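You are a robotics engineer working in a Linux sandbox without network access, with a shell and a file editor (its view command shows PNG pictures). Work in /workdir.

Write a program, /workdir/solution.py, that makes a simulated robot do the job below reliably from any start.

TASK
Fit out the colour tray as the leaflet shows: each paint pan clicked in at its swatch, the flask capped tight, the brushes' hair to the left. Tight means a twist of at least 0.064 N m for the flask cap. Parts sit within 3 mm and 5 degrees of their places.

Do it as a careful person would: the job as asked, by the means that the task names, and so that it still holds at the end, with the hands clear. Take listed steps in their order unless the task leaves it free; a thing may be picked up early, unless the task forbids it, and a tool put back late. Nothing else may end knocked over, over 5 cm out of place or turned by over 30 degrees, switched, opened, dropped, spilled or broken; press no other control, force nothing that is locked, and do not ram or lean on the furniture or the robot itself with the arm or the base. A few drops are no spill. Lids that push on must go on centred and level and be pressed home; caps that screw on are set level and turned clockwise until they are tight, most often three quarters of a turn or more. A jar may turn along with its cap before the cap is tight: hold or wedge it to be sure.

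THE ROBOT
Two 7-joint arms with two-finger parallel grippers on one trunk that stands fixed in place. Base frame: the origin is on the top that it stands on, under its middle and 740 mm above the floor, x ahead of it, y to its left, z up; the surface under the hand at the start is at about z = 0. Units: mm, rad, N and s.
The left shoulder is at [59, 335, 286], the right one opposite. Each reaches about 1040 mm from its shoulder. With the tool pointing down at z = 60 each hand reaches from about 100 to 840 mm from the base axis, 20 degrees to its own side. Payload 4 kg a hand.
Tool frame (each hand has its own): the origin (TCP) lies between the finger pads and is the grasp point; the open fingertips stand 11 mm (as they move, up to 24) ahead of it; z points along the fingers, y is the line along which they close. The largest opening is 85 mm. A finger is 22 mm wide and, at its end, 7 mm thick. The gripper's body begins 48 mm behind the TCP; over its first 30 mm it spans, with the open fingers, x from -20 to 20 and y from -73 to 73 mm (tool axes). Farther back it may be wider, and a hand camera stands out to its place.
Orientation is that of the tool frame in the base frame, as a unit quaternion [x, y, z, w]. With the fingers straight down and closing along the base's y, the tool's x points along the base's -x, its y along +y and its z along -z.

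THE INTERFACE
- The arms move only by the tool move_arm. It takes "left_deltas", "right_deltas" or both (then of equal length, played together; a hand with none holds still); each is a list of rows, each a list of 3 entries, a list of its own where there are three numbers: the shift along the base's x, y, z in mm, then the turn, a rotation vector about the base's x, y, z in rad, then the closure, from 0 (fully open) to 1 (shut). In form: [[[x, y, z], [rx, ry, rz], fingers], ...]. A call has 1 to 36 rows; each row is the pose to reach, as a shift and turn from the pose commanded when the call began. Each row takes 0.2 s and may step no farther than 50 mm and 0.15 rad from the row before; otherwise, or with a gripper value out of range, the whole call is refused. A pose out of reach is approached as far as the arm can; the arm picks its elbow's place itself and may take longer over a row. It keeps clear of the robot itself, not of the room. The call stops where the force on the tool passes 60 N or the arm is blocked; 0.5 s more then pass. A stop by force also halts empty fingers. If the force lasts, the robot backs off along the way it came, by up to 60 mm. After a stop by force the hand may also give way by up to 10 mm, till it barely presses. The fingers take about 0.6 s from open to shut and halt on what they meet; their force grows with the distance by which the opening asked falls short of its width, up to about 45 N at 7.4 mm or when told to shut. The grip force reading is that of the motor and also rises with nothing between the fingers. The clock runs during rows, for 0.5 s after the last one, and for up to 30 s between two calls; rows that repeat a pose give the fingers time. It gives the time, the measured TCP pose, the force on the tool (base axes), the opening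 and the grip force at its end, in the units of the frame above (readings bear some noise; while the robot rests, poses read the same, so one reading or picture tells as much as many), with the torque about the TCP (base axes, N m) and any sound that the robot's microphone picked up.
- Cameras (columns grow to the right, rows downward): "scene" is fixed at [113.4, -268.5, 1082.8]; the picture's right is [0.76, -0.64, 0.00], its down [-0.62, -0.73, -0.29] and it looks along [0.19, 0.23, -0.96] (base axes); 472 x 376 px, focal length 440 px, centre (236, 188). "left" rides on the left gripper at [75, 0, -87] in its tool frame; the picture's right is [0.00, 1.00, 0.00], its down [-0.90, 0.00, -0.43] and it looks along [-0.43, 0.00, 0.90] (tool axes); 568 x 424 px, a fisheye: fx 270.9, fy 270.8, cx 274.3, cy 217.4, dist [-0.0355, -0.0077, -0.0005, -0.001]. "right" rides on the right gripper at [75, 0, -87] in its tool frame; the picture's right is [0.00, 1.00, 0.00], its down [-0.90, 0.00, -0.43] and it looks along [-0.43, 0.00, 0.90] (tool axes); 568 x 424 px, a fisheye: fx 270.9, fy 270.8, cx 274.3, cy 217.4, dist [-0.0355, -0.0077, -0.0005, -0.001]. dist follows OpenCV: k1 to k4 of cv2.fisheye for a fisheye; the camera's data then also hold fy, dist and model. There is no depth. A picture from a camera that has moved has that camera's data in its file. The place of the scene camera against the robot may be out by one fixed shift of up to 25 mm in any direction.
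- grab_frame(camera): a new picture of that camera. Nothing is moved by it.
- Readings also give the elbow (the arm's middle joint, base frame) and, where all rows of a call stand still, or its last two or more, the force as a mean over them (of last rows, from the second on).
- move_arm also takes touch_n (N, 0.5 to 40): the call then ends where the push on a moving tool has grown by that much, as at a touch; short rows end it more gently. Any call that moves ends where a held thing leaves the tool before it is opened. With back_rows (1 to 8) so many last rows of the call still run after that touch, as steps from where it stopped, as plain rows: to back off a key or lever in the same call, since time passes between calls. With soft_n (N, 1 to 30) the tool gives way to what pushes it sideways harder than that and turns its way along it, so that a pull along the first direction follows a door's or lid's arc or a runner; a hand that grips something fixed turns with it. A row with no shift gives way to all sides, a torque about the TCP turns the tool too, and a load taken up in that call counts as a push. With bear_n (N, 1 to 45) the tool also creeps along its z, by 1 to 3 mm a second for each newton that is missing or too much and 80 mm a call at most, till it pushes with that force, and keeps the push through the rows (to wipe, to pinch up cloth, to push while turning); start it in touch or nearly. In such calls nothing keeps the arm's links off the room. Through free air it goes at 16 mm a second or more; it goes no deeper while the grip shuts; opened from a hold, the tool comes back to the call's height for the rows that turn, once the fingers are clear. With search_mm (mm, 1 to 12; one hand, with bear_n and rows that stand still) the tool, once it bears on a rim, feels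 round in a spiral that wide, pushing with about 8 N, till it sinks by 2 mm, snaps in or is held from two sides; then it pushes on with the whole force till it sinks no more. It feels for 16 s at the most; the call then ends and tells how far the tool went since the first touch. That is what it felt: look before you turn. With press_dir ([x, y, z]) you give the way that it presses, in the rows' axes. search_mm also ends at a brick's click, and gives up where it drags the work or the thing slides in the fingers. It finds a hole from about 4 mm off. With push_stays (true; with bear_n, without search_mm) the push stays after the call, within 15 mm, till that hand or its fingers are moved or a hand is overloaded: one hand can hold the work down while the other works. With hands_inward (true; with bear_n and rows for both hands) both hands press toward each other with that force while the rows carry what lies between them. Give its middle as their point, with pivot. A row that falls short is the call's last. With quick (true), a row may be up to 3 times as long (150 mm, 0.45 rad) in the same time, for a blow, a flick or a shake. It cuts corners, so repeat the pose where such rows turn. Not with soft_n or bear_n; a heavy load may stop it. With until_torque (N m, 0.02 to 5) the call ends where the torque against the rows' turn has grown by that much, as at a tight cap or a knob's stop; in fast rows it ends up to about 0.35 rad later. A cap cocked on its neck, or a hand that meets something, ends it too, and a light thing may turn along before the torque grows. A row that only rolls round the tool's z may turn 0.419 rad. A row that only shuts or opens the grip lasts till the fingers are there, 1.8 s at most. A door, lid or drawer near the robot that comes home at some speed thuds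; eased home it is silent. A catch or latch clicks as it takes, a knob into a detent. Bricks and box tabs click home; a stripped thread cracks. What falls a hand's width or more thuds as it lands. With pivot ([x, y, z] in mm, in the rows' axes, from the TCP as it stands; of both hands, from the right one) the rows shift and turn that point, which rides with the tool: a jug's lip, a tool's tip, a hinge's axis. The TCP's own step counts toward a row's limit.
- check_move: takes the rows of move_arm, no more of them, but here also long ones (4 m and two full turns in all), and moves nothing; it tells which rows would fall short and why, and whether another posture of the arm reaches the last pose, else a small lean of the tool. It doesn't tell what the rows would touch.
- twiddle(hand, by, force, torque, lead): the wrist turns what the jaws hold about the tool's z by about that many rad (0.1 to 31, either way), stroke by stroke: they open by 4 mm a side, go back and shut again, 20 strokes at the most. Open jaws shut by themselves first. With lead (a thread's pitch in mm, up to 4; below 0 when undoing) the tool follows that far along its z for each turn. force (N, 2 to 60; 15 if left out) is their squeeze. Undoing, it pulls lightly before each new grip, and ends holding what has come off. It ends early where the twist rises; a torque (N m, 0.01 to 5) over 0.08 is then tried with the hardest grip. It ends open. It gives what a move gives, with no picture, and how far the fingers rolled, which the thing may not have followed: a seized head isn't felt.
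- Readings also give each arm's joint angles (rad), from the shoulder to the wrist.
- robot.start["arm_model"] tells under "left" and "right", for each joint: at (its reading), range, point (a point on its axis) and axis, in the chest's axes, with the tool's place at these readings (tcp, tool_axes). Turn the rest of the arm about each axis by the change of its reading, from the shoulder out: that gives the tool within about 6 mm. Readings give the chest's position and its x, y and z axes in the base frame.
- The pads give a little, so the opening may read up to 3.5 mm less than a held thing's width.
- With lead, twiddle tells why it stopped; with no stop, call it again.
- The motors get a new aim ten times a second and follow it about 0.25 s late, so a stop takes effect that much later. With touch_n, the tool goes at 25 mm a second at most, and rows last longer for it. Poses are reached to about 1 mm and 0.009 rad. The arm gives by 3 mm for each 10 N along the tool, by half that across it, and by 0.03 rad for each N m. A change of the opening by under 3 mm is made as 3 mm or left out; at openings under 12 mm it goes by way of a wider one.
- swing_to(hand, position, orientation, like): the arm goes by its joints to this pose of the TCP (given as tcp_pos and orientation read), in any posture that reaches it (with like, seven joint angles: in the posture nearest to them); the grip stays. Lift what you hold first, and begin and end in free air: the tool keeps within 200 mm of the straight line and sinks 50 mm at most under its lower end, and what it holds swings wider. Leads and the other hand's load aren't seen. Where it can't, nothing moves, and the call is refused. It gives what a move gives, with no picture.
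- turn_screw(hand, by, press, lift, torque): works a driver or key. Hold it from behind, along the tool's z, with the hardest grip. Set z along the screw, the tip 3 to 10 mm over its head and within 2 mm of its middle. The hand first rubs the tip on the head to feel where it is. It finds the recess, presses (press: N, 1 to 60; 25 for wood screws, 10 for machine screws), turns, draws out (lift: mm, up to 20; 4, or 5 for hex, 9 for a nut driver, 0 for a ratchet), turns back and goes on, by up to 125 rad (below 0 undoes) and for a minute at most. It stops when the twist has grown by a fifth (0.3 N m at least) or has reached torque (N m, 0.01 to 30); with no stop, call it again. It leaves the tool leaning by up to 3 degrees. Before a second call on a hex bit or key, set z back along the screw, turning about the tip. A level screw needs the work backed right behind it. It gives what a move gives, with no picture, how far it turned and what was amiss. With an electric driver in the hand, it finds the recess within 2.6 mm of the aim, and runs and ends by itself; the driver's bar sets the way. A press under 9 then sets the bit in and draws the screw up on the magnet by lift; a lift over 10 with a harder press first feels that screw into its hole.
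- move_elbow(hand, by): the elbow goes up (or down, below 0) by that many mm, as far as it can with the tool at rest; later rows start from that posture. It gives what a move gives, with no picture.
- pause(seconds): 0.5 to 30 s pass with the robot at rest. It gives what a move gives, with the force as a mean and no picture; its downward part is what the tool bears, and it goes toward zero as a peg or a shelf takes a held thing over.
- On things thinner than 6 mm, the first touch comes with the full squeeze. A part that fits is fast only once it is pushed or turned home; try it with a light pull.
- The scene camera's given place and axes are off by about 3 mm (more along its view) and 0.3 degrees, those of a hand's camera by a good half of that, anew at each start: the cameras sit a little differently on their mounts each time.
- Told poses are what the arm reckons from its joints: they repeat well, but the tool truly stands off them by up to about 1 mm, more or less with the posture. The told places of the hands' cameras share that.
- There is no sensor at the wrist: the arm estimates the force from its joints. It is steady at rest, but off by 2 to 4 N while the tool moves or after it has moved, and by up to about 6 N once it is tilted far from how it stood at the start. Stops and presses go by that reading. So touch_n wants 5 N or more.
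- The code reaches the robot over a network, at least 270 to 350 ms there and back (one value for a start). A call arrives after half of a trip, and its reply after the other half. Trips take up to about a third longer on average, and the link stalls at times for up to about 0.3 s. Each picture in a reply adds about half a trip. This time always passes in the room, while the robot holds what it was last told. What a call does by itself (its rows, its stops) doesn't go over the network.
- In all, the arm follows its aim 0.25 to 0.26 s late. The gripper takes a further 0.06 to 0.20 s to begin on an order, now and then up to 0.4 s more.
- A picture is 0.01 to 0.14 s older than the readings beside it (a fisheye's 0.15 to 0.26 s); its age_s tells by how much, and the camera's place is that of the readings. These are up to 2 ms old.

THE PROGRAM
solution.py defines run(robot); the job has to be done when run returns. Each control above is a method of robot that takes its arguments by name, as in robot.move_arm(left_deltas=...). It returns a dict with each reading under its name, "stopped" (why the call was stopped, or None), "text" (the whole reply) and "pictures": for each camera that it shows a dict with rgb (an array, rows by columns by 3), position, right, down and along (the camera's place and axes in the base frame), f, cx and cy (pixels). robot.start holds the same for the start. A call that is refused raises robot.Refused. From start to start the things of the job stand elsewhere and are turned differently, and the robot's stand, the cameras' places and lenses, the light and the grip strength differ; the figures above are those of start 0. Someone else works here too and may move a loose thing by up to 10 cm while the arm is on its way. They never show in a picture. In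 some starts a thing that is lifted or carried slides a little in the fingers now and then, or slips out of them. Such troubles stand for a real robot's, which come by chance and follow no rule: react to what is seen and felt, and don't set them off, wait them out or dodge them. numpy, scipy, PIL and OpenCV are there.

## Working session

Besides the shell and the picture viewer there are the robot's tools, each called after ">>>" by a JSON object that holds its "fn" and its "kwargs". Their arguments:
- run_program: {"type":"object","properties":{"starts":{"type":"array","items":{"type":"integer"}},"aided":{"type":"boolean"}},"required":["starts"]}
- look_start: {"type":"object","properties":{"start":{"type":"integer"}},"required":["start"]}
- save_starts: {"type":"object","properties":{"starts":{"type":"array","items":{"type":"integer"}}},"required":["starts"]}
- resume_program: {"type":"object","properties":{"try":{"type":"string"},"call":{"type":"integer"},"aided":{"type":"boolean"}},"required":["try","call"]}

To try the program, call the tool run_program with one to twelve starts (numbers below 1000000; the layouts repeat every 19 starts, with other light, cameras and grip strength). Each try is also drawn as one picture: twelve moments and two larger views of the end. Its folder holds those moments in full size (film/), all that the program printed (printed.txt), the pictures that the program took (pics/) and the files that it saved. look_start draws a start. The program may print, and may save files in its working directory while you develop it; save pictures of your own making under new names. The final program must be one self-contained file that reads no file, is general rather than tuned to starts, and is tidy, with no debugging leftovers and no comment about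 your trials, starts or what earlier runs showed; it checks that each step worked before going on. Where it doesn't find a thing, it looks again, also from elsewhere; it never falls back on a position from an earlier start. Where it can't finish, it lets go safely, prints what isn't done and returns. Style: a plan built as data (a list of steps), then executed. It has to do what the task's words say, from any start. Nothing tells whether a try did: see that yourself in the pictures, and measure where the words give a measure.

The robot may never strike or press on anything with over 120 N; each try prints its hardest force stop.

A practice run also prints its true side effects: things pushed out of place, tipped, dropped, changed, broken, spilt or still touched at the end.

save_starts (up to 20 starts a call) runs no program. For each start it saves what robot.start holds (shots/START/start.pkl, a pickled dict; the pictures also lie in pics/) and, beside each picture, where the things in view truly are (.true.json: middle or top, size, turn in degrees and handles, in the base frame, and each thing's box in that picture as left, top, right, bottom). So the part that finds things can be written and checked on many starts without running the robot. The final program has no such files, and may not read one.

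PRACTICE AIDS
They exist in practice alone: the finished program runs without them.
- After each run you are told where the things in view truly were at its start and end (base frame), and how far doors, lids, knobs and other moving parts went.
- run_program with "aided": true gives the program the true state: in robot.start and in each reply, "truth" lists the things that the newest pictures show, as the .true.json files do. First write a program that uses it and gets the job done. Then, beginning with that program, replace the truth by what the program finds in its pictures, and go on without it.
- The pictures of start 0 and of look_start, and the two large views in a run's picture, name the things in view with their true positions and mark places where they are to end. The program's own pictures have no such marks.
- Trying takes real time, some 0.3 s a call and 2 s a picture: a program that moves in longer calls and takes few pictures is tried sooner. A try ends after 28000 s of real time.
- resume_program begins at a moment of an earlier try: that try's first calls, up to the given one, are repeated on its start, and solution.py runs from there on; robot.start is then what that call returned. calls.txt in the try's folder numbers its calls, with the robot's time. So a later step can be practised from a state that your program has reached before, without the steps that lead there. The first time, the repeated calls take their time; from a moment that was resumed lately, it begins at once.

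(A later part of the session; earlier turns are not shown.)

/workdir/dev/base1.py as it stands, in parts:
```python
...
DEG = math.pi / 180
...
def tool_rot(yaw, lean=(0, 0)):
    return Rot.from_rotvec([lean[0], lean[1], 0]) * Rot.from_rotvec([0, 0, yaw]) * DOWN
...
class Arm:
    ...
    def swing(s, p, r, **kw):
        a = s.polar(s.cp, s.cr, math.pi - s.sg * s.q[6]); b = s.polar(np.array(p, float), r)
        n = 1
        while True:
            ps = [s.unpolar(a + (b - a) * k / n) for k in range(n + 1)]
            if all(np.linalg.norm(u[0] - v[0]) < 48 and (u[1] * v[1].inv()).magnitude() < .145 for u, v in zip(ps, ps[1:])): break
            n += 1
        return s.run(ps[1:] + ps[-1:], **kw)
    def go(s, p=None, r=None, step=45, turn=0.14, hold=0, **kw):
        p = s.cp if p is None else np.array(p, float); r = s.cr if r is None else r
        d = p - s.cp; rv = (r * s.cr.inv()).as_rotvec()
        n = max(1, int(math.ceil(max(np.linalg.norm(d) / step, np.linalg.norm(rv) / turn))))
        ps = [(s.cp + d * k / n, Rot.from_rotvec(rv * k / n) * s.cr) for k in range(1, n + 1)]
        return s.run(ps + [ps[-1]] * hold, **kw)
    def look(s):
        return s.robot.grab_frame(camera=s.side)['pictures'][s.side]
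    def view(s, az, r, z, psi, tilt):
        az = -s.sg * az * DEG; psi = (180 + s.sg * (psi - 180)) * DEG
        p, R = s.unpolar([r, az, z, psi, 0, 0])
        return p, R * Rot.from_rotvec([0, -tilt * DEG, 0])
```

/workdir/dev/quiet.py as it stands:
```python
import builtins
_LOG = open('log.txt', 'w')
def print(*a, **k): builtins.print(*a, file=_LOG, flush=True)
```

>>> {"fn": "run_program", "kwargs": {"starts": [0,1,3,4,5,6,7,8,9]}}

```text
start 0: the program ran to its end; ended at 37 s after 24 calls; force stops 0; side effects: none; picture: runs/007_start0/film.png
truly, at the start (base frame, mm): colour tray middle [332.0, -65.0, 17.0], turned -90.0 degrees; square water flask middle [259.0, -341.0, 26.0], turned -76.0 degrees; brass dipper cup middle [451.0, -264.0, 14.0], turned -44.0 degrees; brass dipper cup middle [146.0, -268.0, 14.0], turned -165.0 degrees; putty eraser middle [181.0, -158.0, 8.0], turned -20.0 degrees; china mixing tile middle [487.0, -407.0, 8.0], turned -135.0 degrees; red pocket brush middle [512.0, -81.0, 16.0], turned -86.0 degrees; blue pocket brush middle [475.0, -83.0, 16.0], turned -86.0 degrees; yellow paint pan middle [392.0, 165.0, 6.0], turned -83.0 degrees; orange paint pan middle [120.0, 162.0, 6.0], turned 12.0 degrees; red paint pan middle [510.0, 104.0, 6.0], turned 114.0 degrees; pink paint pan middle [262.0, 128.0, 6.0], turned -79.0 degrees; purple paint pan middle [392.0, 247.0, 6.0], turned 70.0 degrees; blue paint pan middle [107.0, 107.0, 6.0], turned -91.0 degrees; teal paint pan middle [238.0, 247.0, 6.0], turned 172.0 degrees; green paint pan middle [493.0, 203.0, 6.0], turned -136.0 degrees
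truly, at the end (base frame, mm): colour tray middle [332.0, -65.0, 17.0], turned -90.0 degrees; square water flask middle [259.0, -341.0, 26.0], turned -76.0 degrees; brass dipper cup middle [451.0, -264.0, 14.0], turned -44.0 degrees; brass dipper cup middle [146.0, -268.0, 14.0], turned -165.0 degrees; putty eraser middle [181.0, -158.0, 8.0], turned -20.0 degrees; china mixing tile middle [487.0, -407.0, 8.0], turned -135.0 degrees; red pocket brush middle [512.0, -81.0, 16.0], turned -86.0 degrees; blue pocket brush middle [475.0, -83.0, 16.0], turned -86.0 degrees; yellow paint pan middle [392.0, 165.0, 6.0], turned -83.0 degrees; orange paint pan middle [120.0, 162.0, 6.0], turned 12.0 degrees; red paint pan middle [510.0, 104.0, 6.0], turned 114.0 degrees; pink paint pan middle [262.0, 128.0, 6.0], turned -79.0 degrees; purple paint pan middle [392.0, 247.0, 6.0], turned 70.0 degrees; blue paint pan middle [107.0, 107.0, 6.0], turned -91.0 degrees; teal paint pan middle [238.0, 247.0, 6.0], turned 172.0 degrees; green paint pan middle [493.0, 203.0, 6.0], turned -136.0 degrees

start 1: the program ran to its end; ended at 37 s after 23 calls; force stops 0; side effects: none; picture: runs/007_start1/film.png
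truly, at the start (base frame, mm): colour tray middle [338.0, 20.0, 17.0], turned -90.0 degrees; square water flask middle [158.0, -53.0, 26.0], turned 171.0 degrees; brass dipper cup middle [218.0, -209.0, 14.0], turned -76.0 degrees; brass dipper cup middle [482.0, -149.0, 14.0], turned 74.0 degrees; putty eraser middle [379.0, -199.0, 8.0], turned -62.0 degrees; china mixing tile middle [488.0, -239.0, 8.0], turned -91.0 degrees; red pocket brush middle [508.0, 7.0, 16.0], turned -90.0 degrees; blue pocket brush middle [471.0, 7.0, 16.0], turned -90.0 degrees; yellow paint pan middle [490.0, 141.0, 6.0], turned -99.0 degrees; orange paint pan middle [22.0, 256.0, 6.0], turned 12.0 degrees; red paint pan middle [502.0, 209.0, 6.0], turned -68.0 degrees; pink paint pan middle [273.0, 270.0, 6.0], turned -95.0 degrees; purple paint pan middle [412.0, 416.0, 6.0], turned 54.0 degrees; blue paint pan middle [135.0, 170.0, 6.0], turned -124.0 degrees; teal paint pan middle [384.0, 265.0, 6.0], turned 11.0 degrees; green paint pan middle [493.0, 300.0, 6.0], turned -116.0 degrees
truly, at the end (base frame, mm): colour tray middle [338.0, 20.0, 17.0], turned -90.0 degrees; square water flask middle [158.0, -53.0, 26.0], turned 171.0 degrees; brass dipper cup middle [218.0, -209.0, 14.0], turned -76.0 degrees; brass dipper cup middle [482.0, -149.0, 14.0], turned 74.0 degrees; putty eraser middle [379.0, -199.0, 8.0], turned -62.0 degrees; china mixing tile middle [488.0, -239.0, 8.0], turned -91.0 degrees; red pocket brush middle [508.0, 7.0, 16.0], turned -90.0 degrees; blue pocket brush middle [471.0, 7.0, 16.0], turned -90.0 degrees; yellow paint pan middle [490.0, 141.0, 6.0], turned -99.0 degrees; orange paint pan middle [22.0, 256.0, 6.0], turned 12.0 degrees; red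 paint pan middle [502.0, 209.0, 6.0], turned -68.0 degrees; pink paint pan middle [273.0, 270.0, 6.0], turned -95.0 degrees; purple paint pan middle [412.0, 416.0, 6.0], turned 54.0 degrees; blue paint pan middle [135.0, 170.0, 6.0], turned -124.0 degrees; teal paint pan middle [384.0, 265.0, 6.0], turned 11.0 degrees; green paint pan middle [493.0, 300.0, 6.0], turned -116.0 degrees

start 3: the program ran to its end; ended at 35 s after 23 calls; force stops 0; side effects: none; picture: runs/007_start3/film.png
truly, at the start (base frame, mm): colour tray middle [345.0, -6.0, 17.0], turned -88.0 degrees; square water flask middle [153.0, -156.0, 26.0], turned -47.0 degrees; brass dipper cup middle [221.0, -234.0, 14.0], turned 10.0 degrees; brass dipper cup middle [286.0, -332.0, 14.0], turned -87.0 degrees; putty eraser middle [373.0, -293.0, 8.0], turned 10.0 degrees; china mixing tile middle [473.0, -245.0, 8.0], turned 165.0 degrees; red pocket brush middle [519.0, 20.0, 16.0], turned -90.0 degrees; blue pocket brush middle [482.0, 20.0, 16.0], turned -90.0 degrees; yellow paint pan middle [295.0, 318.0, 6.0], turned -99.0 degrees; orange paint pan middle [198.0, 339.0, 6.0], turned 58.0 degrees; red paint pan middle [383.0, 250.0, 6.0], turned -89.0 degrees; pink paint pan middle [263.0, 223.0, 6.0], turned -78.0 degrees; purple paint pan middle [495.0, 340.0, 6.0], turned 29.0 degrees; blue paint pan middle [111.0, 128.0, 6.0], turned -112.0 degrees; teal paint pan middle [183.0, 257.0, 6.0], turned 162.0 degrees; green paint pan middle [456.0, 285.0, 6.0], turned -171.0 degrees
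truly, at the end (base frame, mm): colour tray middle [345.0, -6.0, 17.0], turned -88.0 degrees; square water flask middle [153.0, -156.0, 26.0], turned -47.0 degrees; brass dipper cup middle [221.0, -234.0, 14.0], turned 10.0 degrees; brass dipper cup middle [286.0, -332.0, 14.0], turned -87.0 degrees; putty eraser middle [373.0, -293.0, 8.0], turned 10.0 degrees; china mixing tile middle [473.0, -245.0, 8.0], turned 165.0 degrees; red pocket brush middle [519.0, 20.0, 16.0], turned -90.0 degrees; blue pocket brush middle [482.0, 20.0, 16.0], turned -90.0 degrees; yellow paint pan middle [295.0, 318.0, 6.0], turned -99.0 degrees; orange paint pan middle [198.0, 339.0, 6.0], turned 58.0 degrees; red paint pan middle [383.0, 250.0, 6.0], turned -89.0 degrees; pink paint pan middle [263.0, 223.0, 6.0], turned -78.0 degrees; purple paint pan middle [495.0, 340.0, 6.0], turned 29.0 degrees; blue paint pan middle [111.0, 128.0, 6.0], turned -112.0 degrees; teal paint pan middle [183.0, 257.0, 6.0], turned 162.0 degrees; green paint pan middle [456.0, 285.0, 6.0], turned -171.0 degrees

start 4: the program ran to its end; ended at 45 s after 25 calls; force stops 0; side effects: none; picture: runs/007_start4/film.png
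truly, at the start (base frame, mm): colour tray middle [346.0, -140.0, 17.0], turned -91.0 degrees; square water flask middle [325.0, -355.0, 26.0], turned -96.0 degrees; brass dipper cup middle [490.0, -262.0, 14.0], turned -28.0 degrees; brass dipper cup middle [372.0, -415.0, 14.0], turned 60.0 degrees; putty eraser middle [126.0, -210.0, 8.0], turned 89.0 degrees; china mixing tile middle [455.0, -402.0, 8.0], turned 76.0 degrees; red pocket brush middle [519.0, -130.0, 16.0], turned -90.0 degrees; blue pocket brush middle [482.0, -130.0, 16.0], turned -90.0 degrees; yellow paint pan middle [259.0, 50.0, 6.0], turned -95.0 degrees; orange paint pan middle [107.0, 89.0, 6.0], turned -27.0 degrees; red paint pan middle [514.0, 77.0, 6.0], turned -71.0 degrees; pink paint pan middle [373.0, 137.0, 6.0], turned -111.0 degrees; purple paint pan middle [486.0, 176.0, 6.0], turned -47.0 degrees; blue paint pan middle [190.0, -23.0, 6.0], turned -90.0 degrees; teal paint pan middle [327.0, 185.0, 6.0], turned 110.0 degrees; green paint pan middle [436.0, 109.0, 6.0], turned -99.0 degrees
truly, at the end (base frame, mm): colour tray middle [346.0, -140.0, 17.0], turned -91.0 degrees; square water flask middle [325.0, -355.0, 26.0], turned -96.0 degrees; brass dipper cup middle [490.0, -262.0, 14.0], turned -28.0 degrees; brass dipper cup middle [372.0, -415.0, 14.0], turned 60.0 degrees; putty eraser middle [126.0, -210.0, 8.0], turned 89.0 degrees; china mixing tile middle [455.0, -402.0, 8.0], turned 76.0 degrees; red pocket brush middle [519.0, -130.0, 16.0], turned -90.0 degrees; blue pocket brush middle [482.0, -130.0, 16.0], turned -90.0 degrees; yellow paint pan middle [259.0, 50.0, 6.0], turned -95.0 degrees; orange paint pan middle [107.0, 89.0, 6.0], turned -27.0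 degrees; red paint pan middle [514.0, 77.0, 6.0], turned -71.0 degrees; pink paint pan middle [373.0, 137.0, 6.0], turned -111.0 degrees; purple paint pan middle [486.0, 176.0, 6.0], turned -47.0 degrees; blue paint pan middle [190.0, -23.0, 6.0], turned -90.0 degrees; teal paint pan middle [327.0, 185.0, 6.0], turned 110.0 degrees; green paint pan middle [436.0, 109.0, 6.0], turned -99.0 degrees

start 5: the program ran to its end; ended at 35 s after 22 calls; force stops 0; side effects: none; picture: runs/007_start5/film.png
truly, at the start (base frame, mm): colour tray middle [238.0, -30.0, 17.0], turned -90.0 degrees; square water flask middle [12.0, -111.0, 26.0], turned -174.0 degrees; brass dipper cup middle [411.0, -358.0, 14.0], turned 147.0 degrees; brass dipper cup middle [150.0, -458.0, 14.0], turned 155.0 degrees; putty eraser middle [199.0, -253.0, 8.0], turned 41.0 degrees; china mixing tile middle [296.0, -339.0, 8.0], turned 92.0 degrees; red pocket brush middle [411.0, -61.0, 16.0], turned -93.0 degrees; blue pocket brush middle [374.0, -59.0, 16.0], turned -93.0 degrees; yellow paint pan middle [346.0, 208.0, 6.0], turned -105.0 degrees; orange paint pan middle [-11.0, 280.0, 6.0], turned 132.0 degrees; red paint pan middle [400.0, 106.0, 6.0], turned 160.0 degrees; pink paint pan middle [96.0, 177.0, 6.0], turned -120.0 degrees; purple paint pan middle [485.0, 292.0, 6.0], turned 60.0 degrees; blue paint pan middle [156.0, 178.0, 6.0], turned -100.0 degrees; teal paint pan middle [217.0, 229.0, 6.0], turned 23.0 degrees; green paint pan middle [241.0, 286.0, 6.0], turned 147.0 degrees
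truly, at the end (base frame, mm): colour tray middle [238.0, -30.0, 17.0], turned -90.0 degrees; square water flask middle [12.0, -111.0, 26.0], turned -174.0 degrees; brass dipper cup middle [411.0, -358.0, 14.0], turned 147.0 degrees; brass dipper cup middle [150.0, -458.0, 14.0], turned 155.0 degrees; putty eraser middle [199.0, -253.0, 8.0], turned 41.0 degrees; china mixing tile middle [296.0, -339.0, 8.0], turned 92.0 degrees; red pocket brush middle [411.0, -61.0, 16.0], turned -93.0 degrees; blue pocket brush middle [374.0, -59.0, 16.0], turned -93.0 degrees; yellow paint pan middle [346.0, 208.0, 6.0], turned -105.0 degrees; orange paint pan middle [-11.0, 280.0, 6.0], turned 132.0 degrees; red paint pan middle [400.0, 106.0, 6.0], turned 160.0 degrees; pink paint pan middle [96.0, 177.0, 6.0], turned -120.0 degrees; purple paint pan middle [485.0, 292.0, 6.0], turned 60.0 degrees; blue paint pan middle [156.0, 178.0, 6.0], turned -100.0 degrees; teal paint pan middle [217.0, 229.0, 6.0], turned 23.0 degrees; green paint pan middle [241.0, 286.0, 6.0], turned 147.0 degrees

start 6: the program ran to its end; ended at 36 s after 23 calls; force stops 0; side effects: none; picture: runs/007_start6/film.png
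truly, at the start (base frame, mm): colour tray middle [344.0, 29.0, 17.0], turned -88.0 degrees; square water flask middle [257.0, -230.0, 26.0], turned -76.0 degrees; brass dipper cup middle [187.0, 64.0, 14.0], turned 47.0 degrees; brass dipper cup middle [460.0, -241.0, 14.0], turned 146.0 degrees; putty eraser middle [397.0, -206.0, 8.0], turned 78.0 degrees; china mixing tile middle [85.0, -189.0, 8.0], turned 94.0 degrees; red pocket brush middle [519.0, 20.0, 16.0], turned -90.0 degrees; blue pocket brush middle [482.0, 20.0, 16.0], turned -90.0 degrees; yellow paint pan middle [375.0, 274.0, 6.0], turned -94.0 degrees; orange paint pan middle [225.0, 392.0, 6.0], turned -68.0 degrees; red paint pan middle [507.0, 233.0, 6.0], turned -100.0 degrees; pink paint pan middle [293.0, 288.0, 6.0], turned -115.0 degrees; purple paint pan middle [461.0, 401.0, 6.0], turned -162.0 degrees; blue paint pan middle [168.0, 134.0, 6.0], turned 63.0 degrees; teal paint pan middle [302.0, 355.0, 6.0], turned 165.0 degrees; green paint pan middle [447.0, 229.0, 6.0], turned -129.0 degrees
truly, at the end (base frame, mm): colour tray middle [344.0, 29.0, 17.0], turned -88.0 degrees; square water flask middle [257.0, -230.0, 26.0], turned -76.0 degrees; brass dipper cup middle [187.0, 64.0, 14.0], turned 47.0 degrees; brass dipper cup middle [460.0, -241.0, 14.0], turned 146.0 degrees; putty eraser middle [397.0, -206.0, 8.0], turned 78.0 degrees; china mixing tile middle [85.0, -189.0, 8.0], turned 94.0 degrees; red pocket brush middle [519.0, 20.0, 16.0], turned -90.0 degrees; blue pocket brush middle [482.0, 20.0, 16.0], turned -90.0 degrees; yellow paint pan middle [375.0, 274.0, 6.0], turned -94.0 degrees; orange paint pan middle [225.0, 392.0, 6.0], turned -68.0 degrees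; red paint pan middle [507.0, 233.0, 6.0], turned -100.0 degrees; pink paint pan middle [293.0, 288.0, 6.0], turned -115.0 degrees; purple paint pan middle [461.0, 401.0, 6.0], turned -162.0 degrees; blue paint pan middle [168.0, 134.0, 6.0], turned 63.0 degrees; teal paint pan middle [302.0, 355.0, 6.0], turned 165.0 degrees; green paint pan middle [447.0, 229.0, 6.0], turned -129.0 degrees

start 7: the program ran to its end; ended at 36 s after 22 calls; force stops 0; side effects: none; picture: runs/007_start7/film.png
truly, at the start (base frame, mm): colour tray middle [241.0, -28.0, 17.0], turned 180.0 degrees; square water flask middle [303.0, -232.0, 26.0], turned 5.0 degrees; brass dipper cup middle [389.0, -264.0, 14.0], turned -175.0 degrees; brass dipper cup middle [548.0, -466.0, 14.0], turned 74.0 degrees; putty eraser middle [467.0, -135.0, 8.0], turned 45.0 degrees; china mixing tile middle [320.0, -445.0, 8.0], turned 66.0 degrees; red pocket brush middle [514.0, -11.0, 16.0], turned -84.0 degrees; blue pocket brush middle [477.0, -15.0, 16.0], turned -84.0 degrees; yellow paint pan middle [397.0, 205.0, 6.0], turned -125.0 degrees; orange paint pan middle [152.0, 218.0, 6.0], turned 69.0 degrees; red paint pan middle [497.0, 113.0, 6.0], turned -67.0 degrees; pink paint pan middle [246.0, 127.0, 6.0], turned -55.0 degrees; purple paint pan middle [494.0, 248.0, 6.0], turned -10.0 degrees; blue paint pan middle [136.0, 120.0, 6.0], turned 1.0 degrees; teal paint pan middle [191.0, 120.0, 6.0], turned -110.0 degrees; green paint pan middle [467.0, 192.0, 6.0], turned 38.0 degrees
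truly, at the end (base frame, mm): colour tray middle [241.0, -28.0, 17.0], turned 180.0 degrees; square water flask middle [303.0, -232.0, 26.0], turned 5.0 degrees; brass dipper cup middle [389.0, -264.0, 14.0], turned -175.0 degrees; brass dipper cup middle [548.0, -466.0, 14.0], turned 74.0 degrees; putty eraser middle [467.0, -135.0, 8.0], turned 45.0 degrees; china mixing tile middle [320.0, -445.0, 8.0], turned 66.0 degrees; red pocket brush middle [514.0, -11.0, 16.0], turned -84.0 degrees; blue pocket brush middle [477.0, -15.0, 16.0], turned -84.0 degrees; yellow paint pan middle [397.0, 205.0, 6.0], turned -125.0 degrees; orange paint pan middle [152.0, 218.0, 6.0], turned 69.0 degrees; red paint pan middle [497.0, 113.0, 6.0], turned -67.0 degrees; pink paint pan middle [246.0, 127.0, 6.0], turned -55.0 degrees; purple paint pan middle [494.0, 248.0, 6.0], turned -10.0 degrees; blue paint pan middle [136.0, 120.0, 6.0], turned 1.0 degrees; teal paint pan middle [191.0, 120.0, 6.0], turned -110.0 degrees; green paint pan middle [467.0, 192.0, 6.0], turned 38.0 degrees

start 8: the program ran to its end; ended at 35 s after 23 calls; force stops 0; side effects: none; picture: runs/007_start8/film.png
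truly, at the start (base frame, mm): colour tray middle [338.0, 20.0, 17.0], turned -90.0 degrees; square water flask middle [118.0, -157.0, 26.0], turned -43.0 degrees; brass dipper cup middle [349.0, -204.0, 14.0], turned 25.0 degrees; brass dipper cup middle [223.0, -311.0, 14.0], turned 123.0 degrees; putty eraser middle [500.0, -98.0, 8.0], turned -111.0 degrees; china mixing tile middle [381.0, -396.0, 8.0], turned 164.0 degrees; red pocket brush middle [513.0, 28.0, 16.0], turned -94.0 degrees; blue pocket brush middle [476.0, 30.0, 16.0], turned -94.0 degrees; yellow paint pan middle [488.0, 262.0, 6.0], turned -75.0 degrees; orange paint pan middle [151.0, 381.0, 6.0], turned 60.0 degrees; red paint pan middle [481.0, 173.0, 6.0], turned -86.0 degrees; pink paint pan middle [258.0, 274.0, 6.0], turned -64.0 degrees; purple paint pan middle [520.0, 303.0, 6.0], turned 90.0 degrees; blue paint pan middle [142.0, 86.0, 6.0], turned 23.0 degrees; teal paint pan middle [218.0, 345.0, 6.0], turned 176.0 degrees; green paint pan middle [435.0, 304.0, 6.0], turned -95.0 degrees
truly, at the end (base frame, mm): colour tray middle [338.0, 20.0, 17.0], turned -90.0 degrees; square water flask middle [118.0, -157.0, 26.0], turned -43.0 degrees; brass dipper cup middle [349.0, -204.0, 14.0], turned 25.0 degrees; brass dipper cup middle [223.0, -311.0, 14.0], turned 123.0 degrees; putty eraser middle [500.0, -98.0, 8.0], turned -111.0 degrees; china mixing tile middle [381.0, -396.0, 8.0], turned 164.0 degrees; red pocket brush middle [513.0, 28.0, 16.0], turned -94.0 degrees; blue pocket brush middle [476.0, 30.0, 16.0], turned -94.0 degrees; yellow paint pan middle [488.0, 262.0, 6.0], turned -75.0 degrees; orange paint pan middle [151.0, 381.0, 6.0], turned 60.0 degrees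; red paint pan middle [481.0, 173.0, 6.0], turned -86.0 degrees; pink paint pan middle [258.0, 274.0, 6.0], turned -64.0 degrees; purple paint pan middle [520.0, 303.0, 6.0], turned 90.0 degrees; blue paint pan middle [142.0, 86.0, 6.0], turned 23.0 degrees; teal paint pan middle [218.0, 345.0, 6.0], turned 176.0 degrees; green paint pan middle [435.0, 304.0, 6.0], turned -95.0 degrees

start 9: the program ran to its end; ended at 37 s after 23 calls; force stops 0; side effects: none; picture: runs/007_start9/film.png
truly, at the start (base frame, mm): colour tray middle [340.0, -95.0, 17.0], turned 89.0 degrees; square water flask middle [270.0, -363.0, 26.0], turned -39.0 degrees; brass dipper cup middle [379.0, -337.0, 14.0], turned -96.0 degrees; brass dipper cup middle [457.0, -430.0, 14.0], turned -49.0 degrees; putty eraser middle [176.0, -128.0, 8.0], turned 68.0 degrees; china mixing tile middle [194.0, -478.0, 8.0], turned 159.0 degrees; red pocket brush middle [515.0, -105.0, 16.0], turned -93.0 degrees; blue pocket brush middle [478.0, -103.0, 16.0], turned -93.0 degrees; yellow paint pan middle [492.0, 132.0, 6.0], turned -58.0 degrees; orange paint pan middle [42.0, 99.0, 6.0], turned -46.0 degrees; red paint pan middle [506.0, 68.0, 6.0], turned -69.0 degrees; pink paint pan middle [323.0, 205.0, 6.0], turned -118.0 degrees; purple paint pan middle [465.0, 247.0, 6.0], turned 152.0 degrees; blue paint pan middle [99.0, 34.0, 6.0], turned -26.0 degrees; teal paint pan middle [363.0, 163.0, 6.0], turned 85.0 degrees; green paint pan middle [548.0, 164.0, 6.0], turned -74.0 degrees
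truly, at the end (base frame, mm): colour tray middle [340.0, -95.0, 17.0], turned 89.0 degrees; square water flask middle [270.0, -363.0, 26.0], turned -39.0 degrees; brass dipper cup middle [379.0, -337.0, 14.0], turned -96.0 degrees; brass dipper cup middle [457.0, -430.0, 14.0], turned -49.0 degrees; putty eraser middle [176.0, -128.0, 8.0], turned 68.0 degrees; china mixing tile middle [194.0, -478.0, 8.0], turned 159.0 degrees; red pocket brush middle [515.0, -105.0, 16.0], turned -93.0 degrees; blue pocket brush middle [478.0, -103.0, 16.0], turned -93.0 degrees; yellow paint pan middle [492.0, 132.0, 6.0], turned -58.0 degrees; orange paint pan middle [42.0, 99.0, 6.0], turned -46.0 degrees; red paint pan middle [506.0, 68.0, 6.0], turned -69.0 degrees; pink paint pan middle [323.0, 205.0, 6.0], turned -118.0 degrees; purple paint pan middle [465.0, 247.0, 6.0], turned 152.0 degrees; blue paint pan middle [99.0, 34.0, 6.0], turned -26.0 degrees; teal paint pan middle [363.0, 163.0, 6.0], turned 85.0 degrees; green paint pan middle [548.0, 164.0, 6.0], turned -74.0 degrees
```

```bash
cd /workdir; cat runs/007_start0/log.txt
```

```text
elbow 1.0 12.057206546098998 12.06336983124537 [418.2 191.2 328.6] [418.2 191.4 328.6] [-0.147  0.237 -0.653  1.569  0.145  1.384  2.621] ['left hand out of reach, approached as far as the arm can: row 1']
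elbow 3.6 -43.20429413653924 -14.026575485802667 [ 477.8 -260.2  320.7] [ 478.  -259.9  320.3] [-0.241  0.33  -0.569  1.473  0.18   1.391  2.803] ['right hand out of reach, approached as far as the arm can: row 1']
   5.7 left [438.6 363.1 240. ] -> [438.7 363.7 239.7] w 85.1 F [ 1.  -0.3 -0.2] q [-0.42  0.27 -0.41  1.79  0.12  1.1   2.41] sw 8  
   7.5 right [ 448.5 -296.   240. ] -> [ 448.1 -296.   240. ] w 85.1 F [ 1.2  0.9 -0.4] q [-0.29  0.35 -0.45  1.7   0.1   1.19  2.44] sw -11  
   9.8 right [ 306.2 -286.6  190. ] -> [ 306.2 -287.   190. ] w 85.1 F [ 1.1 -0.7 -0.7] q [-0.39  0.37 -0.46  1.98 -0.05  1.22  2.66] sw -11  
  13.0 right [148.9 -85.7 190. ] -> [148.7 -86.1 189.8] w 85.1 F [ 0.  -1.3 -0.8] q [ 0.41  0.48 -0.85  1.95  0.11  1.23  2.44] sw -24  
elbow 15.3 -23.53640163331966 -11.981257135237046 [149.  -86.1 189.9] [148.92523726 -85.6799186  190.        ] [ 0.66   0.387 -0.469  1.953 -0.042  1.22   2.641] ['right hand out of reach, approached as far as the arm can: row 1']
  17.6 right [381.7 -60.  240. ] -> [382.3 -60.4 239.9] w 85.1 F [-1.  -0.4 -1.3] q [ 0.51  0.35 -0.25  1.67  0.09  1.14  2.44] sw -7  
  20.7 right [ 440. -330.  240.] -> [ 440.1 -330.5  239.9] w 85.1 F [-0.2  0.3 -0.9] q [ 0.02  0.24  0.04  1.81 -0.01  1.09  2.55] sw -1  
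  22.2 left [448.5 296.  240. ] -> [448.3 295.3 240.3] w 85.1 F [ 0.3 -0.6  0.5] q [-0.3   0.36 -0.48  1.7   0.11  1.2   2.42] sw 12  
  24.6 left [306.2 286.6 190. ] -> [305.6 286.7 190. ] w 85.1 F [0.7 0.9 0. ] q [-0.44  0.38 -0.53  1.98 -0.03  1.21  2.63] sw 13  
elbow 26.9 13.067150281894854 5.44999014759252 [306.1 286.6 190.1] [306.20193825 286.58795558 190.        ] [-0.197  0.335 -0.208  1.99  -0.122  1.22   2.759] ['left hand out of reach, approached as far as the arm can: row 1']
  29.6 left [148.9  85.7 190. ] -> [148.3  85.8 189.8] w 85.1 F [-0.4 -0.4  0.4] q [ 0.56  0.42 -0.62  1.95  0.01  1.22  2.57] sw 16  
elbow 31.6 15.995873900708082 11.036643410975097 [148.8  85.9 189.9] [148.92523726  85.6799186  190.        ] [ 0.689  0.382 -0.433  1.953 -0.052  1.223  2.656] ['left hand out of reach, approached as far as the arm can: row 1']
  34.0 left [381.7  60.  240. ] -> [381.9  60.1 240.7] w 85.1 F [ 0.5 -0.1 -1.2] q [ 0.54  0.34 -0.21  1.68  0.08  1.13  2.46] sw 6  
  36.9 left [440. 330. 240.] -> [439.6 330.7 240.2] w 85.1 F [ 1.  -0.3  2.1] q [ 0.06  0.24  0.09  1.81 -0.03  1.09  2.56] sw -0  
79.45856070518494
```

>>> {"fn": "run_program", "kwargs": {"starts": [10,11,13,14,15,16,17,18]}}

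```text
start 10: the program ran to its end; ended at 39 s after 22 calls; force stops 0; side effects: none; picture: runs/008_start10/film.png
truly, at the start (base frame, mm): colour tray middle [331.0, -150.0, 17.0], turned -92.0 degrees; square water flask middle [93.0, -142.0, 26.0], turned -162.0 degrees; brass dipper cup middle [490.0, -345.0, 14.0], turned 55.0 degrees; brass dipper cup middle [196.0, -432.0, 14.0], turned -60.0 degrees; putty eraser middle [341.0, -448.0, 8.0], turned 22.0 degrees; china mixing tile middle [533.0, -457.0, 8.0], turned -47.0 degrees; red pocket brush middle [510.0, -119.0, 16.0], turned -91.0 degrees; blue pocket brush middle [473.0, -118.0, 16.0], turned -91.0 degrees; yellow paint pan middle [260.0, 41.0, 6.0], turned -103.0 degrees; orange paint pan middle [190.0, 214.0, 6.0], turned 167.0 degrees; red paint pan middle [506.0, -12.0, 6.0], turned -116.0 degrees; pink paint pan middle [335.0, 142.0, 6.0], turned 78.0 degrees; purple paint pan middle [520.0, 92.0, 6.0], turned -88.0 degrees; blue paint pan middle [97.0, 16.0, 6.0], turned 157.0 degrees; teal paint pan middle [240.0, 177.0, 6.0], turned -31.0 degrees; green paint pan middle [449.0, 159.0, 6.0], turned -98.0 degrees
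truly, at the end (base frame, mm): colour tray middle [331.0, -150.0, 17.0], turned -92.0 degrees; square water flask middle [93.0, -142.0, 26.0], turned -162.0 degrees; brass dipper cup middle [490.0, -345.0, 14.0], turned 55.0 degrees; brass dipper cup middle [196.0, -432.0, 14.0], turned -60.0 degrees; putty eraser middle [341.0, -448.0, 8.0], turned 22.0 degrees; china mixing tile middle [533.0, -457.0, 8.0], turned -47.0 degrees; red pocket brush middle [510.0, -119.0, 16.0], turned -91.0 degrees; blue pocket brush middle [473.0, -118.0, 16.0], turned -91.0 degrees; yellow paint pan middle [260.0, 41.0, 6.0], turned -103.0 degrees; orange paint pan middle [190.0, 214.0, 6.0], turned 167.0 degrees; red paint pan middle [506.0, -12.0, 6.0], turned -116.0 degrees; pink paint pan middle [335.0, 142.0, 6.0], turned 78.0 degrees; purple paint pan middle [520.0, 92.0, 6.0], turned -88.0 degrees; blue paint pan middle [97.0, 16.0, 6.0], turned 157.0 degrees; teal paint pan middle [240.0, 177.0, 6.0], turned -31.0 degrees; green paint pan middle [449.0, 159.0, 6.0], turned -98.0 degrees

start 11: the program ran to its end; ended at 35 s after 23 calls; force stops 0; side effects: none; picture: runs/008_start11/film.png
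truly, at the start (base frame, mm): colour tray middle [259.0, -21.0, 17.0], turned 1.0 degrees; square water flask middle [217.0, -248.0, 26.0], turned 13.0 degrees; brass dipper cup middle [351.0, -174.0, 14.0], turned -58.0 degrees; brass dipper cup middle [392.0, -260.0, 14.0], turned 126.0 degrees; putty eraser middle [196.0, -179.0, 8.0], turned 52.0 degrees; china mixing tile middle [546.0, -371.0, 8.0], turned 48.0 degrees; red pocket brush middle [499.0, -80.0, 16.0], turned -83.0 degrees; blue pocket brush middle [462.0, -84.0, 16.0], turned -83.0 degrees; yellow paint pan middle [374.0, 167.0, 6.0], turned -103.0 degrees; orange paint pan middle [104.0, 140.0, 6.0], turned 15.0 degrees; red paint pan middle [466.0, 123.0, 6.0], turned -59.0 degrees; pink paint pan middle [236.0, 191.0, 6.0], turned -137.0 degrees; purple paint pan middle [570.0, 188.0, 6.0], turned -8.0 degrees; blue paint pan middle [229.0, 122.0, 6.0], turned 154.0 degrees; teal paint pan middle [287.0, 206.0, 6.0], turned -117.0 degrees; green paint pan middle [485.0, 207.0, 6.0], turned -102.0 degrees
truly, at the end (base frame, mm): colour tray middle [259.0, -21.0, 17.0], turned 1.0 degrees; square water flask middle [217.0, -248.0, 26.0], turned 13.0 degrees; brass dipper cup middle [351.0, -174.0, 14.0], turned -58.0 degrees; brass dipper cup middle [392.0, -260.0, 14.0], turned 126.0 degrees; putty eraser middle [196.0, -179.0, 8.0], turned 52.0 degrees; china mixing tile middle [546.0, -371.0, 8.0], turned 48.0 degrees; red pocket brush middle [499.0, -80.0, 16.0], turned -83.0 degrees; blue pocket brush middle [462.0, -84.0, 16.0], turned -83.0 degrees; yellow paint pan middle [374.0, 167.0, 6.0], turned -103.0 degrees; orange paint pan middle [104.0, 140.0, 6.0], turned 15.0 degrees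; red paint pan middle [466.0, 123.0, 6.0], turned -59.0 degrees; pink paint pan middle [236.0, 191.0, 6.0], turned -137.0 degrees; purple paint pan middle [570.0, 188.0, 6.0], turned -8.0 degrees; blue paint pan middle [229.0, 122.0, 6.0], turned 154.0 degrees; teal paint pan middle [287.0, 206.0, 6.0], turned -117.0 degrees; green paint pan middle [485.0, 207.0, 6.0], turned -102.0 degrees

start 13: the program ran to its end; ended at 36 s after 24 calls; force stops 0; side effects: none; picture: runs/008_start13/film.png
truly, at the start (base frame, mm): colour tray middle [320.0, 11.0, 17.0], turned -85.0 degrees; square water flask middle [94.0, -42.0, 26.0], turned -114.0 degrees; brass dipper cup middle [379.0, -359.0, 14.0], turned 116.0 degrees; brass dipper cup middle [391.0, -291.0, 14.0], turned -49.0 degrees; putty eraser middle [285.0, -356.0, 8.0], turned -78.0 degrees; china mixing tile middle [407.0, -209.0, 8.0], turned 178.0 degrees; red pocket brush middle [505.0, 20.0, 16.0], turned -83.0 degrees; blue pocket brush middle [468.0, 16.0, 16.0], turned -83.0 degrees; yellow paint pan middle [370.0, 282.0, 6.0], turned -79.0 degrees; orange paint pan middle [102.0, 264.0, 6.0], turned -79.0 degrees; red paint pan middle [450.0, 238.0, 6.0], turned -107.0 degrees; pink paint pan middle [258.0, 303.0, 6.0], turned -98.0 degrees; purple paint pan middle [559.0, 285.0, 6.0], turned -34.0 degrees; blue paint pan middle [87.0, 143.0, 6.0], turned 157.0 degrees; teal paint pan middle [316.0, 348.0, 6.0], turned -172.0 degrees; green paint pan middle [462.0, 307.0, 6.0], turned -126.0 degrees
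truly, at the end (base frame, mm): colour tray middle [320.0, 11.0, 17.0], turned -85.0 degrees; square water flask middle [94.0, -42.0, 26.0], turned -114.0 degrees; brass dipper cup middle [379.0, -359.0, 14.0], turned 116.0 degrees; brass dipper cup middle [391.0, -291.0, 14.0], turned -49.0 degrees; putty eraser middle [285.0, -356.0, 8.0], turned -78.0 degrees; china mixing tile middle [407.0, -209.0, 8.0], turned 178.0 degrees; red pocket brush middle [505.0, 20.0, 16.0], turned -83.0 degrees; blue pocket brush middle [468.0, 16.0, 16.0], turned -83.0 degrees; yellow paint pan middle [370.0, 282.0, 6.0], turned -79.0 degrees; orange paint pan middle [102.0, 264.0, 6.0], turned -79.0 degrees; red paint pan middle [450.0, 238.0, 6.0], turned -107.0 degrees; pink paint pan middle [258.0, 303.0, 6.0], turned -98.0 degrees; purple paint pan middle [559.0, 285.0, 6.0], turned -34.0 degrees; blue paint pan middle [87.0, 143.0, 6.0], turned 157.0 degrees; teal paint pan middle [316.0, 348.0, 6.0], turned -172.0 degrees; green paint pan middle [462.0, 307.0, 6.0], turned -126.0 degrees

start 14: the program ran to its end; ended at 35 s after 23 calls; force stops 0; side effects: none; picture: runs/008_start14/film.png
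truly, at the start (base frame, mm): colour tray middle [347.0, -72.0, 17.0], turned -90.0 degrees; square water flask middle [179.0, -199.0, 26.0], turned 122.0 degrees; brass dipper cup middle [344.0, -349.0, 14.0], turned 45.0 degrees; brass dipper cup middle [424.0, -287.0, 14.0], turned -111.0 degrees; putty eraser middle [491.0, -223.0, 8.0], turned -85.0 degrees; china mixing tile middle [441.0, -450.0, 8.0], turned -91.0 degrees; red pocket brush middle [515.0, -85.0, 16.0], turned -91.0 degrees; blue pocket brush middle [478.0, -84.0, 16.0], turned -91.0 degrees; yellow paint pan middle [402.0, 170.0, 6.0], turned -90.0 degrees; orange paint pan middle [151.0, 225.0, 6.0], turned -2.0 degrees; red paint pan middle [510.0, 86.0, 6.0], turned -116.0 degrees; pink paint pan middle [342.0, 166.0, 6.0], turned -89.0 degrees; purple paint pan middle [546.0, 305.0, 6.0], turned 84.0 degrees; blue paint pan middle [160.0, 54.0, 6.0], turned -92.0 degrees; teal paint pan middle [281.0, 164.0, 6.0], turned 71.0 degrees; green paint pan middle [460.0, 178.0, 6.0], turned 163.0 degrees
truly, at the end (base frame, mm): colour tray middle [347.0, -72.0, 17.0], turned -90.0 degrees; square water flask middle [179.0, -199.0, 26.0], turned 122.0 degrees; brass dipper cup middle [344.0, -349.0, 14.0], turned 45.0 degrees; brass dipper cup middle [424.0, -287.0, 14.0], turned -111.0 degrees; putty eraser middle [491.0, -223.0, 8.0], turned -85.0 degrees; china mixing tile middle [441.0, -450.0, 8.0], turned -91.0 degrees; red pocket brush middle [515.0, -85.0, 16.0], turned -91.0 degrees; blue pocket brush middle [478.0, -84.0, 16.0], turned -91.0 degrees; yellow paint pan middle [402.0, 170.0, 6.0], turned -90.0 degrees; orange paint pan middle [151.0, 225.0, 6.0], turned -2.0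 degrees; red paint pan middle [510.0, 86.0, 6.0], turned -116.0 degrees; pink paint pan middle [342.0, 166.0, 6.0], turned -89.0 degrees; purple paint pan middle [546.0, 305.0, 6.0], turned 84.0 degrees; blue paint pan middle [160.0, 54.0, 6.0], turned -92.0 degrees; teal paint pan middle [281.0, 164.0, 6.0], turned 71.0 degrees; green paint pan middle [460.0, 178.0, 6.0], turned 163.0 degrees

start 15: the program ran to its end; ended at 37 s after 23 calls; force stops 0; side effects: none; picture: runs/008_start15/film.png
truly, at the start (base frame, mm): colour tray middle [308.0, -96.0, 17.0], turned -93.0 degrees; square water flask middle [307.0, -377.0, 26.0], turned -103.0 degrees; brass dipper cup middle [143.0, -24.0, 14.0], turned -160.0 degrees; brass dipper cup middle [124.0, -267.0, 14.0], turned -179.0 degrees; putty eraser middle [396.0, -360.0, 8.0], turned 109.0 degrees; china mixing tile middle [297.0, -479.0, 8.0], turned 147.0 degrees; red pocket brush middle [506.0, 5.0, 16.0], turned -103.0 degrees; blue pocket brush middle [470.0, 13.0, 16.0], turned -103.0 degrees; yellow paint pan middle [249.0, 206.0, 6.0], turned -58.0 degrees; orange paint pan middle [86.0, 178.0, 6.0], turned -71.0 degrees; red paint pan middle [460.0, 131.0, 6.0], turned -81.0 degrees; pink paint pan middle [377.0, 174.0, 6.0], turned -61.0 degrees; purple paint pan middle [448.0, 316.0, 6.0], turned -81.0 degrees; blue paint pan middle [159.0, 55.0, 6.0], turned 12.0 degrees; teal paint pan middle [232.0, 117.0, 6.0], turned 107.0 degrees; green paint pan middle [466.0, 222.0, 6.0], turned 12.0 degrees
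truly, at the end (base frame, mm): colour tray middle [308.0, -96.0, 17.0], turned -93.0 degrees; square water flask middle [307.0, -377.0, 26.0], turned -103.0 degrees; brass dipper cup middle [143.0, -24.0, 14.0], turned -160.0 degrees; brass dipper cup middle [124.0, -267.0, 14.0], turned -179.0 degrees; putty eraser middle [396.0, -360.0, 8.0], turned 109.0 degrees; china mixing tile middle [297.0, -479.0, 8.0], turned 147.0 degrees; red pocket brush middle [506.0, 5.0, 16.0], turned -103.0 degrees; blue pocket brush middle [470.0, 13.0, 16.0], turned -103.0 degrees; yellow paint pan middle [249.0, 206.0, 6.0], turned -58.0 degrees; orange paint pan middle [86.0, 178.0, 6.0], turned -71.0 degrees; red paint pan middle [460.0, 131.0, 6.0], turned -81.0 degrees; pink paint pan middle [377.0, 174.0, 6.0], turned -61.0 degrees; purple paint pan middle [448.0, 316.0, 6.0], turned -81.0 degrees; blue paint pan middle [159.0, 55.0, 6.0], turned 12.0 degrees; teal paint pan middle [232.0, 117.0, 6.0], turned 107.0 degrees; green paint pan middle [466.0, 222.0, 6.0], turned 12.0 degrees

start 16: the program ran to its end; ended at 37 s after 24 calls; force stops 0; side effects: none; picture: runs/008_start16/film.png
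truly, at the start (base frame, mm): colour tray middle [346.0, 24.0, 17.0], turned -90.0 degrees; square water flask middle [347.0, -233.0, 26.0], turned -17.0 degrees; brass dipper cup middle [184.0, 103.0, 14.0], turned -177.0 degrees; brass dipper cup middle [169.0, 33.0, 14.0], turned -82.0 degrees; putty eraser middle [257.0, -206.0, 8.0], turned 158.0 degrees; china mixing tile middle [437.0, -328.0, 8.0], turned 122.0 degrees; red pocket brush middle [519.0, 20.0, 16.0], turned -90.0 degrees; blue pocket brush middle [482.0, 20.0, 16.0], turned -90.0 degrees; yellow paint pan middle [504.0, 170.0, 6.0], turned -71.0 degrees; orange paint pan middle [258.0, 369.0, 6.0], turned -128.0 degrees; red paint pan middle [434.0, 216.0, 6.0], turned -105.0 degrees; pink paint pan middle [257.0, 294.0, 6.0], turned -85.0 degrees; purple paint pan middle [431.0, 358.0, 6.0], turned 29.0 degrees; blue paint pan middle [163.0, 195.0, 6.0], turned 122.0 degrees; teal paint pan middle [318.0, 297.0, 6.0], turned -75.0 degrees; green paint pan middle [496.0, 228.0, 6.0], turned -108.0 degrees
truly, at the end (base frame, mm): colour tray middle [346.0, 24.0, 17.0], turned -90.0 degrees; square water flask middle [347.0, -233.0, 26.0], turned -17.0 degrees; brass dipper cup middle [184.0, 103.0, 14.0], turned -177.0 degrees; brass dipper cup middle [169.0, 33.0, 14.0], turned -82.0 degrees; putty eraser middle [257.0, -206.0, 8.0], turned 158.0 degrees; china mixing tile middle [437.0, -328.0, 8.0], turned 122.0 degrees; red pocket brush middle [519.0, 20.0, 16.0], turned -90.0 degrees; blue pocket brush middle [482.0, 20.0, 16.0], turned -90.0 degrees; yellow paint pan middle [504.0, 170.0, 6.0], turned -71.0 degrees; orange paint pan middle [258.0, 369.0, 6.0], turned -128.0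 degrees; red paint pan middle [434.0, 216.0, 6.0], turned -105.0 degrees; pink paint pan middle [257.0, 294.0, 6.0], turned -85.0 degrees; purple paint pan middle [431.0, 358.0, 6.0], turned 29.0 degrees; blue paint pan middle [163.0, 195.0, 6.0], turned 122.0 degrees; teal paint pan middle [318.0, 297.0, 6.0], turned -75.0 degrees; green paint pan middle [496.0, 228.0, 6.0], turned -108.0 degrees

start 17: the program ran to its end; ended at 34 s after 22 calls; force stops 0; side effects: none; picture: runs/008_start17/film.png
truly, at the start (base frame, mm): colour tray middle [338.0, -80.0, 17.0], turned -90.0 degrees; square water flask middle [148.0, -141.0, 26.0], turned 161.0 degrees; brass dipper cup middle [307.0, -378.0, 14.0], turned -49.0 degrees; brass dipper cup middle [515.0, -448.0, 14.0], turned 27.0 degrees; putty eraser middle [504.0, 51.0, 8.0], turned -83.0 degrees; china mixing tile middle [458.0, -316.0, 8.0], turned 127.0 degrees; red pocket brush middle [511.0, -90.0, 16.0], turned -90.0 degrees; blue pocket brush middle [474.0, -90.0, 16.0], turned -90.0 degrees; yellow paint pan middle [260.0, 106.0, 6.0], turned -93.0 degrees; orange paint pan middle [211.0, 223.0, 6.0], turned -16.0 degrees; red paint pan middle [368.0, 174.0, 6.0], turned -49.0 degrees; pink paint pan middle [307.0, 183.0, 6.0], turned -98.0 degrees; purple paint pan middle [474.0, 248.0, 6.0], turned -93.0 degrees; blue paint pan middle [113.0, 98.0, 6.0], turned 35.0 degrees; teal paint pan middle [267.0, 248.0, 6.0], turned 85.0 degrees; green paint pan middle [437.0, 190.0, 6.0], turned -72.0 degrees
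truly, at the end (base frame, mm): colour tray middle [338.0, -80.0, 17.0], turned -90.0 degrees; square water flask middle [148.0, -141.0, 26.0], turned 161.0 degrees; brass dipper cup middle [307.0, -378.0, 14.0], turned -49.0 degrees; brass dipper cup middle [515.0, -448.0, 14.0], turned 27.0 degrees; putty eraser middle [504.0, 51.0, 8.0], turned -83.0 degrees; china mixing tile middle [458.0, -316.0, 8.0], turned 127.0 degrees; red pocket brush middle [511.0, -90.0, 16.0], turned -90.0 degrees; blue pocket brush middle [474.0, -90.0, 16.0], turned -90.0 degrees; yellow paint pan middle [260.0, 106.0, 6.0], turned -93.0 degrees; orange paint pan middle [211.0, 223.0, 6.0], turned -16.0 degrees; red paint pan middle [368.0, 174.0, 6.0], turned -49.0 degrees; pink paint pan middle [307.0, 183.0, 6.0], turned -98.0 degrees; purple paint pan middle [474.0, 248.0, 6.0], turned -93.0 degrees; blue paint pan middle [113.0, 98.0, 6.0], turned 35.0 degrees; teal paint pan middle [267.0, 248.0, 6.0], turned 85.0 degrees; green paint pan middle [437.0, 190.0, 6.0], turned -72.0 degrees

start 18: the program ran to its end; ended at 38 s after 23 calls; force stops 0; side effects: none; picture: runs/008_start18/film.png
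truly, at the start (base frame, mm): colour tray middle [344.0, -89.0, 17.0], turned -89.0 degrees; square water flask middle [188.0, -343.0, 26.0], turned 73.0 degrees; brass dipper cup middle [145.0, -129.0, 14.0], turned 77.0 degrees; brass dipper cup middle [180.0, -215.0, 14.0], turned -119.0 degrees; putty eraser middle [307.0, -325.0, 8.0], turned 79.0 degrees; china mixing tile middle [536.0, -388.0, 8.0], turned 26.0 degrees; red pocket brush middle [519.0, -80.0, 16.0], turned -90.0 degrees; blue pocket brush middle [482.0, -80.0, 16.0], turned -90.0 degrees; yellow paint pan middle [369.0, 171.0, 6.0], turned -73.0 degrees; orange paint pan middle [188.0, 185.0, 6.0], turned 0.0 degrees; red paint pan middle [512.0, 52.0, 6.0], turned -122.0 degrees; pink paint pan middle [162.0, 136.0, 6.0], turned -3.0 degrees; purple paint pan middle [507.0, 271.0, 6.0], turned -149.0 degrees; blue paint pan middle [212.0, -50.0, 6.0], turned -56.0 degrees; teal paint pan middle [196.0, 248.0, 6.0], turned 154.0 degrees; green paint pan middle [475.0, 139.0, 6.0], turned -77.0 degrees
truly, at the end (base frame, mm): colour tray middle [344.0, -89.0, 17.0], turned -89.0 degrees; square water flask middle [188.0, -343.0, 26.0], turned 73.0 degrees; brass dipper cup middle [145.0, -129.0, 14.0], turned 77.0 degrees; brass dipper cup middle [180.0, -215.0, 14.0], turned -119.0 degrees; putty eraser middle [307.0, -325.0, 8.0], turned 79.0 degrees; china mixing tile middle [536.0, -388.0, 8.0], turned 26.0 degrees; red pocket brush middle [519.0, -80.0, 16.0], turned -90.0 degrees; blue pocket brush middle [482.0, -80.0, 16.0], turned -90.0 degrees; yellow paint pan middle [369.0, 171.0, 6.0], turned -73.0 degrees; orange paint pan middle [188.0, 185.0, 6.0], turned 0.0 degrees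; red paint pan middle [512.0, 52.0, 6.0], turned -122.0 degrees; pink paint pan middle [162.0, 136.0, 6.0], turned -3.0 degrees; purple paint pan middle [507.0, 271.0, 6.0], turned -149.0 degrees; blue paint pan middle [212.0, -50.0, 6.0], turned -56.0 degrees; teal paint pan middle [196.0, 248.0, 6.0], turned 154.0 degrees; green paint pan middle [475.0, 139.0, 6.0], turned -77.0 degrees
```

```bash
cd /workdir; cat > dev/e4.py <<'E'
def run(robot):
    R = Arm(robot, 'right'); L = Arm(robot, 'left')
    print(robot.start['truth'])
    T = {}
    for t in (robot.start['truth']['things'] if isinstance(robot.start['truth'], dict) else robot.start['truth']): T.setdefault(t['name'], t)
    L.swing(*L.view(-5, 380, 240, 35, 0))
    def around(A, p, specs):
        for yaw, tilt, z, back in specs:
            r = tool_rot(yaw * DEG) * Rot.from_rotvec([0, -tilt * DEG, 0])
            q = np.array([p[0] + back * math.cos(yaw * DEG), p[1] + back * math.sin(yaw * DEG), z])
            A.swing([A.cp[0], A.cp[1], max(A.cp[2], 130)], A.cr); A.swing([q[0], q[1], max(z, 130)], r); A.go(q, r, hold=1); A.look()
    around(R, T['square water flask']['centre'], [(90, 0, 100, 40), (180, 0, 100, 0), (180, 25, 85, 20)])
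    around(R, (245, -455), [(170, 0, 110, 0)])
    around(R, T['china mixing tile']['centre'], [(90, 0, 70, 40), (170, 0, 60, 0)])
    around(R, (490, -262), [(90, 0, 70, 40), (90, 25, 60, 10)])
    around(R, (500, -130), [(0 - 5, 0, 60, 30), (270, 0, 70, 30), (270, 25, 60, 0)])
    around(R, (280, -90), [(270, 0, 80, 30), (270, 30, 70, 0), (90, 30, 70, 0), (180, 0, 70, 30)])
    R.swing([R.cp[0], R.cp[1], 200], R.cr); R.swing(*R.view(0, 380, 240, 35, 0))
    around(L, T['pink paint pan']['centre'], [(30, 0, 70, 40), (30, 0, 50, 0), (120, 0, 60, 30), (210, 25, 50, 0)])
    L.swing([330, 60, 100], tool_rot(0)); L.go([360, -30, 70], hold=1)
    for g in (0, .3, .5, .6, .7, .8, 1):
        L.go(grip=g, hold=4); L.look()
E
cat dev/quiet.py dev/base1.py dev/e4.py > solution.py
```

```text
(no output)
```

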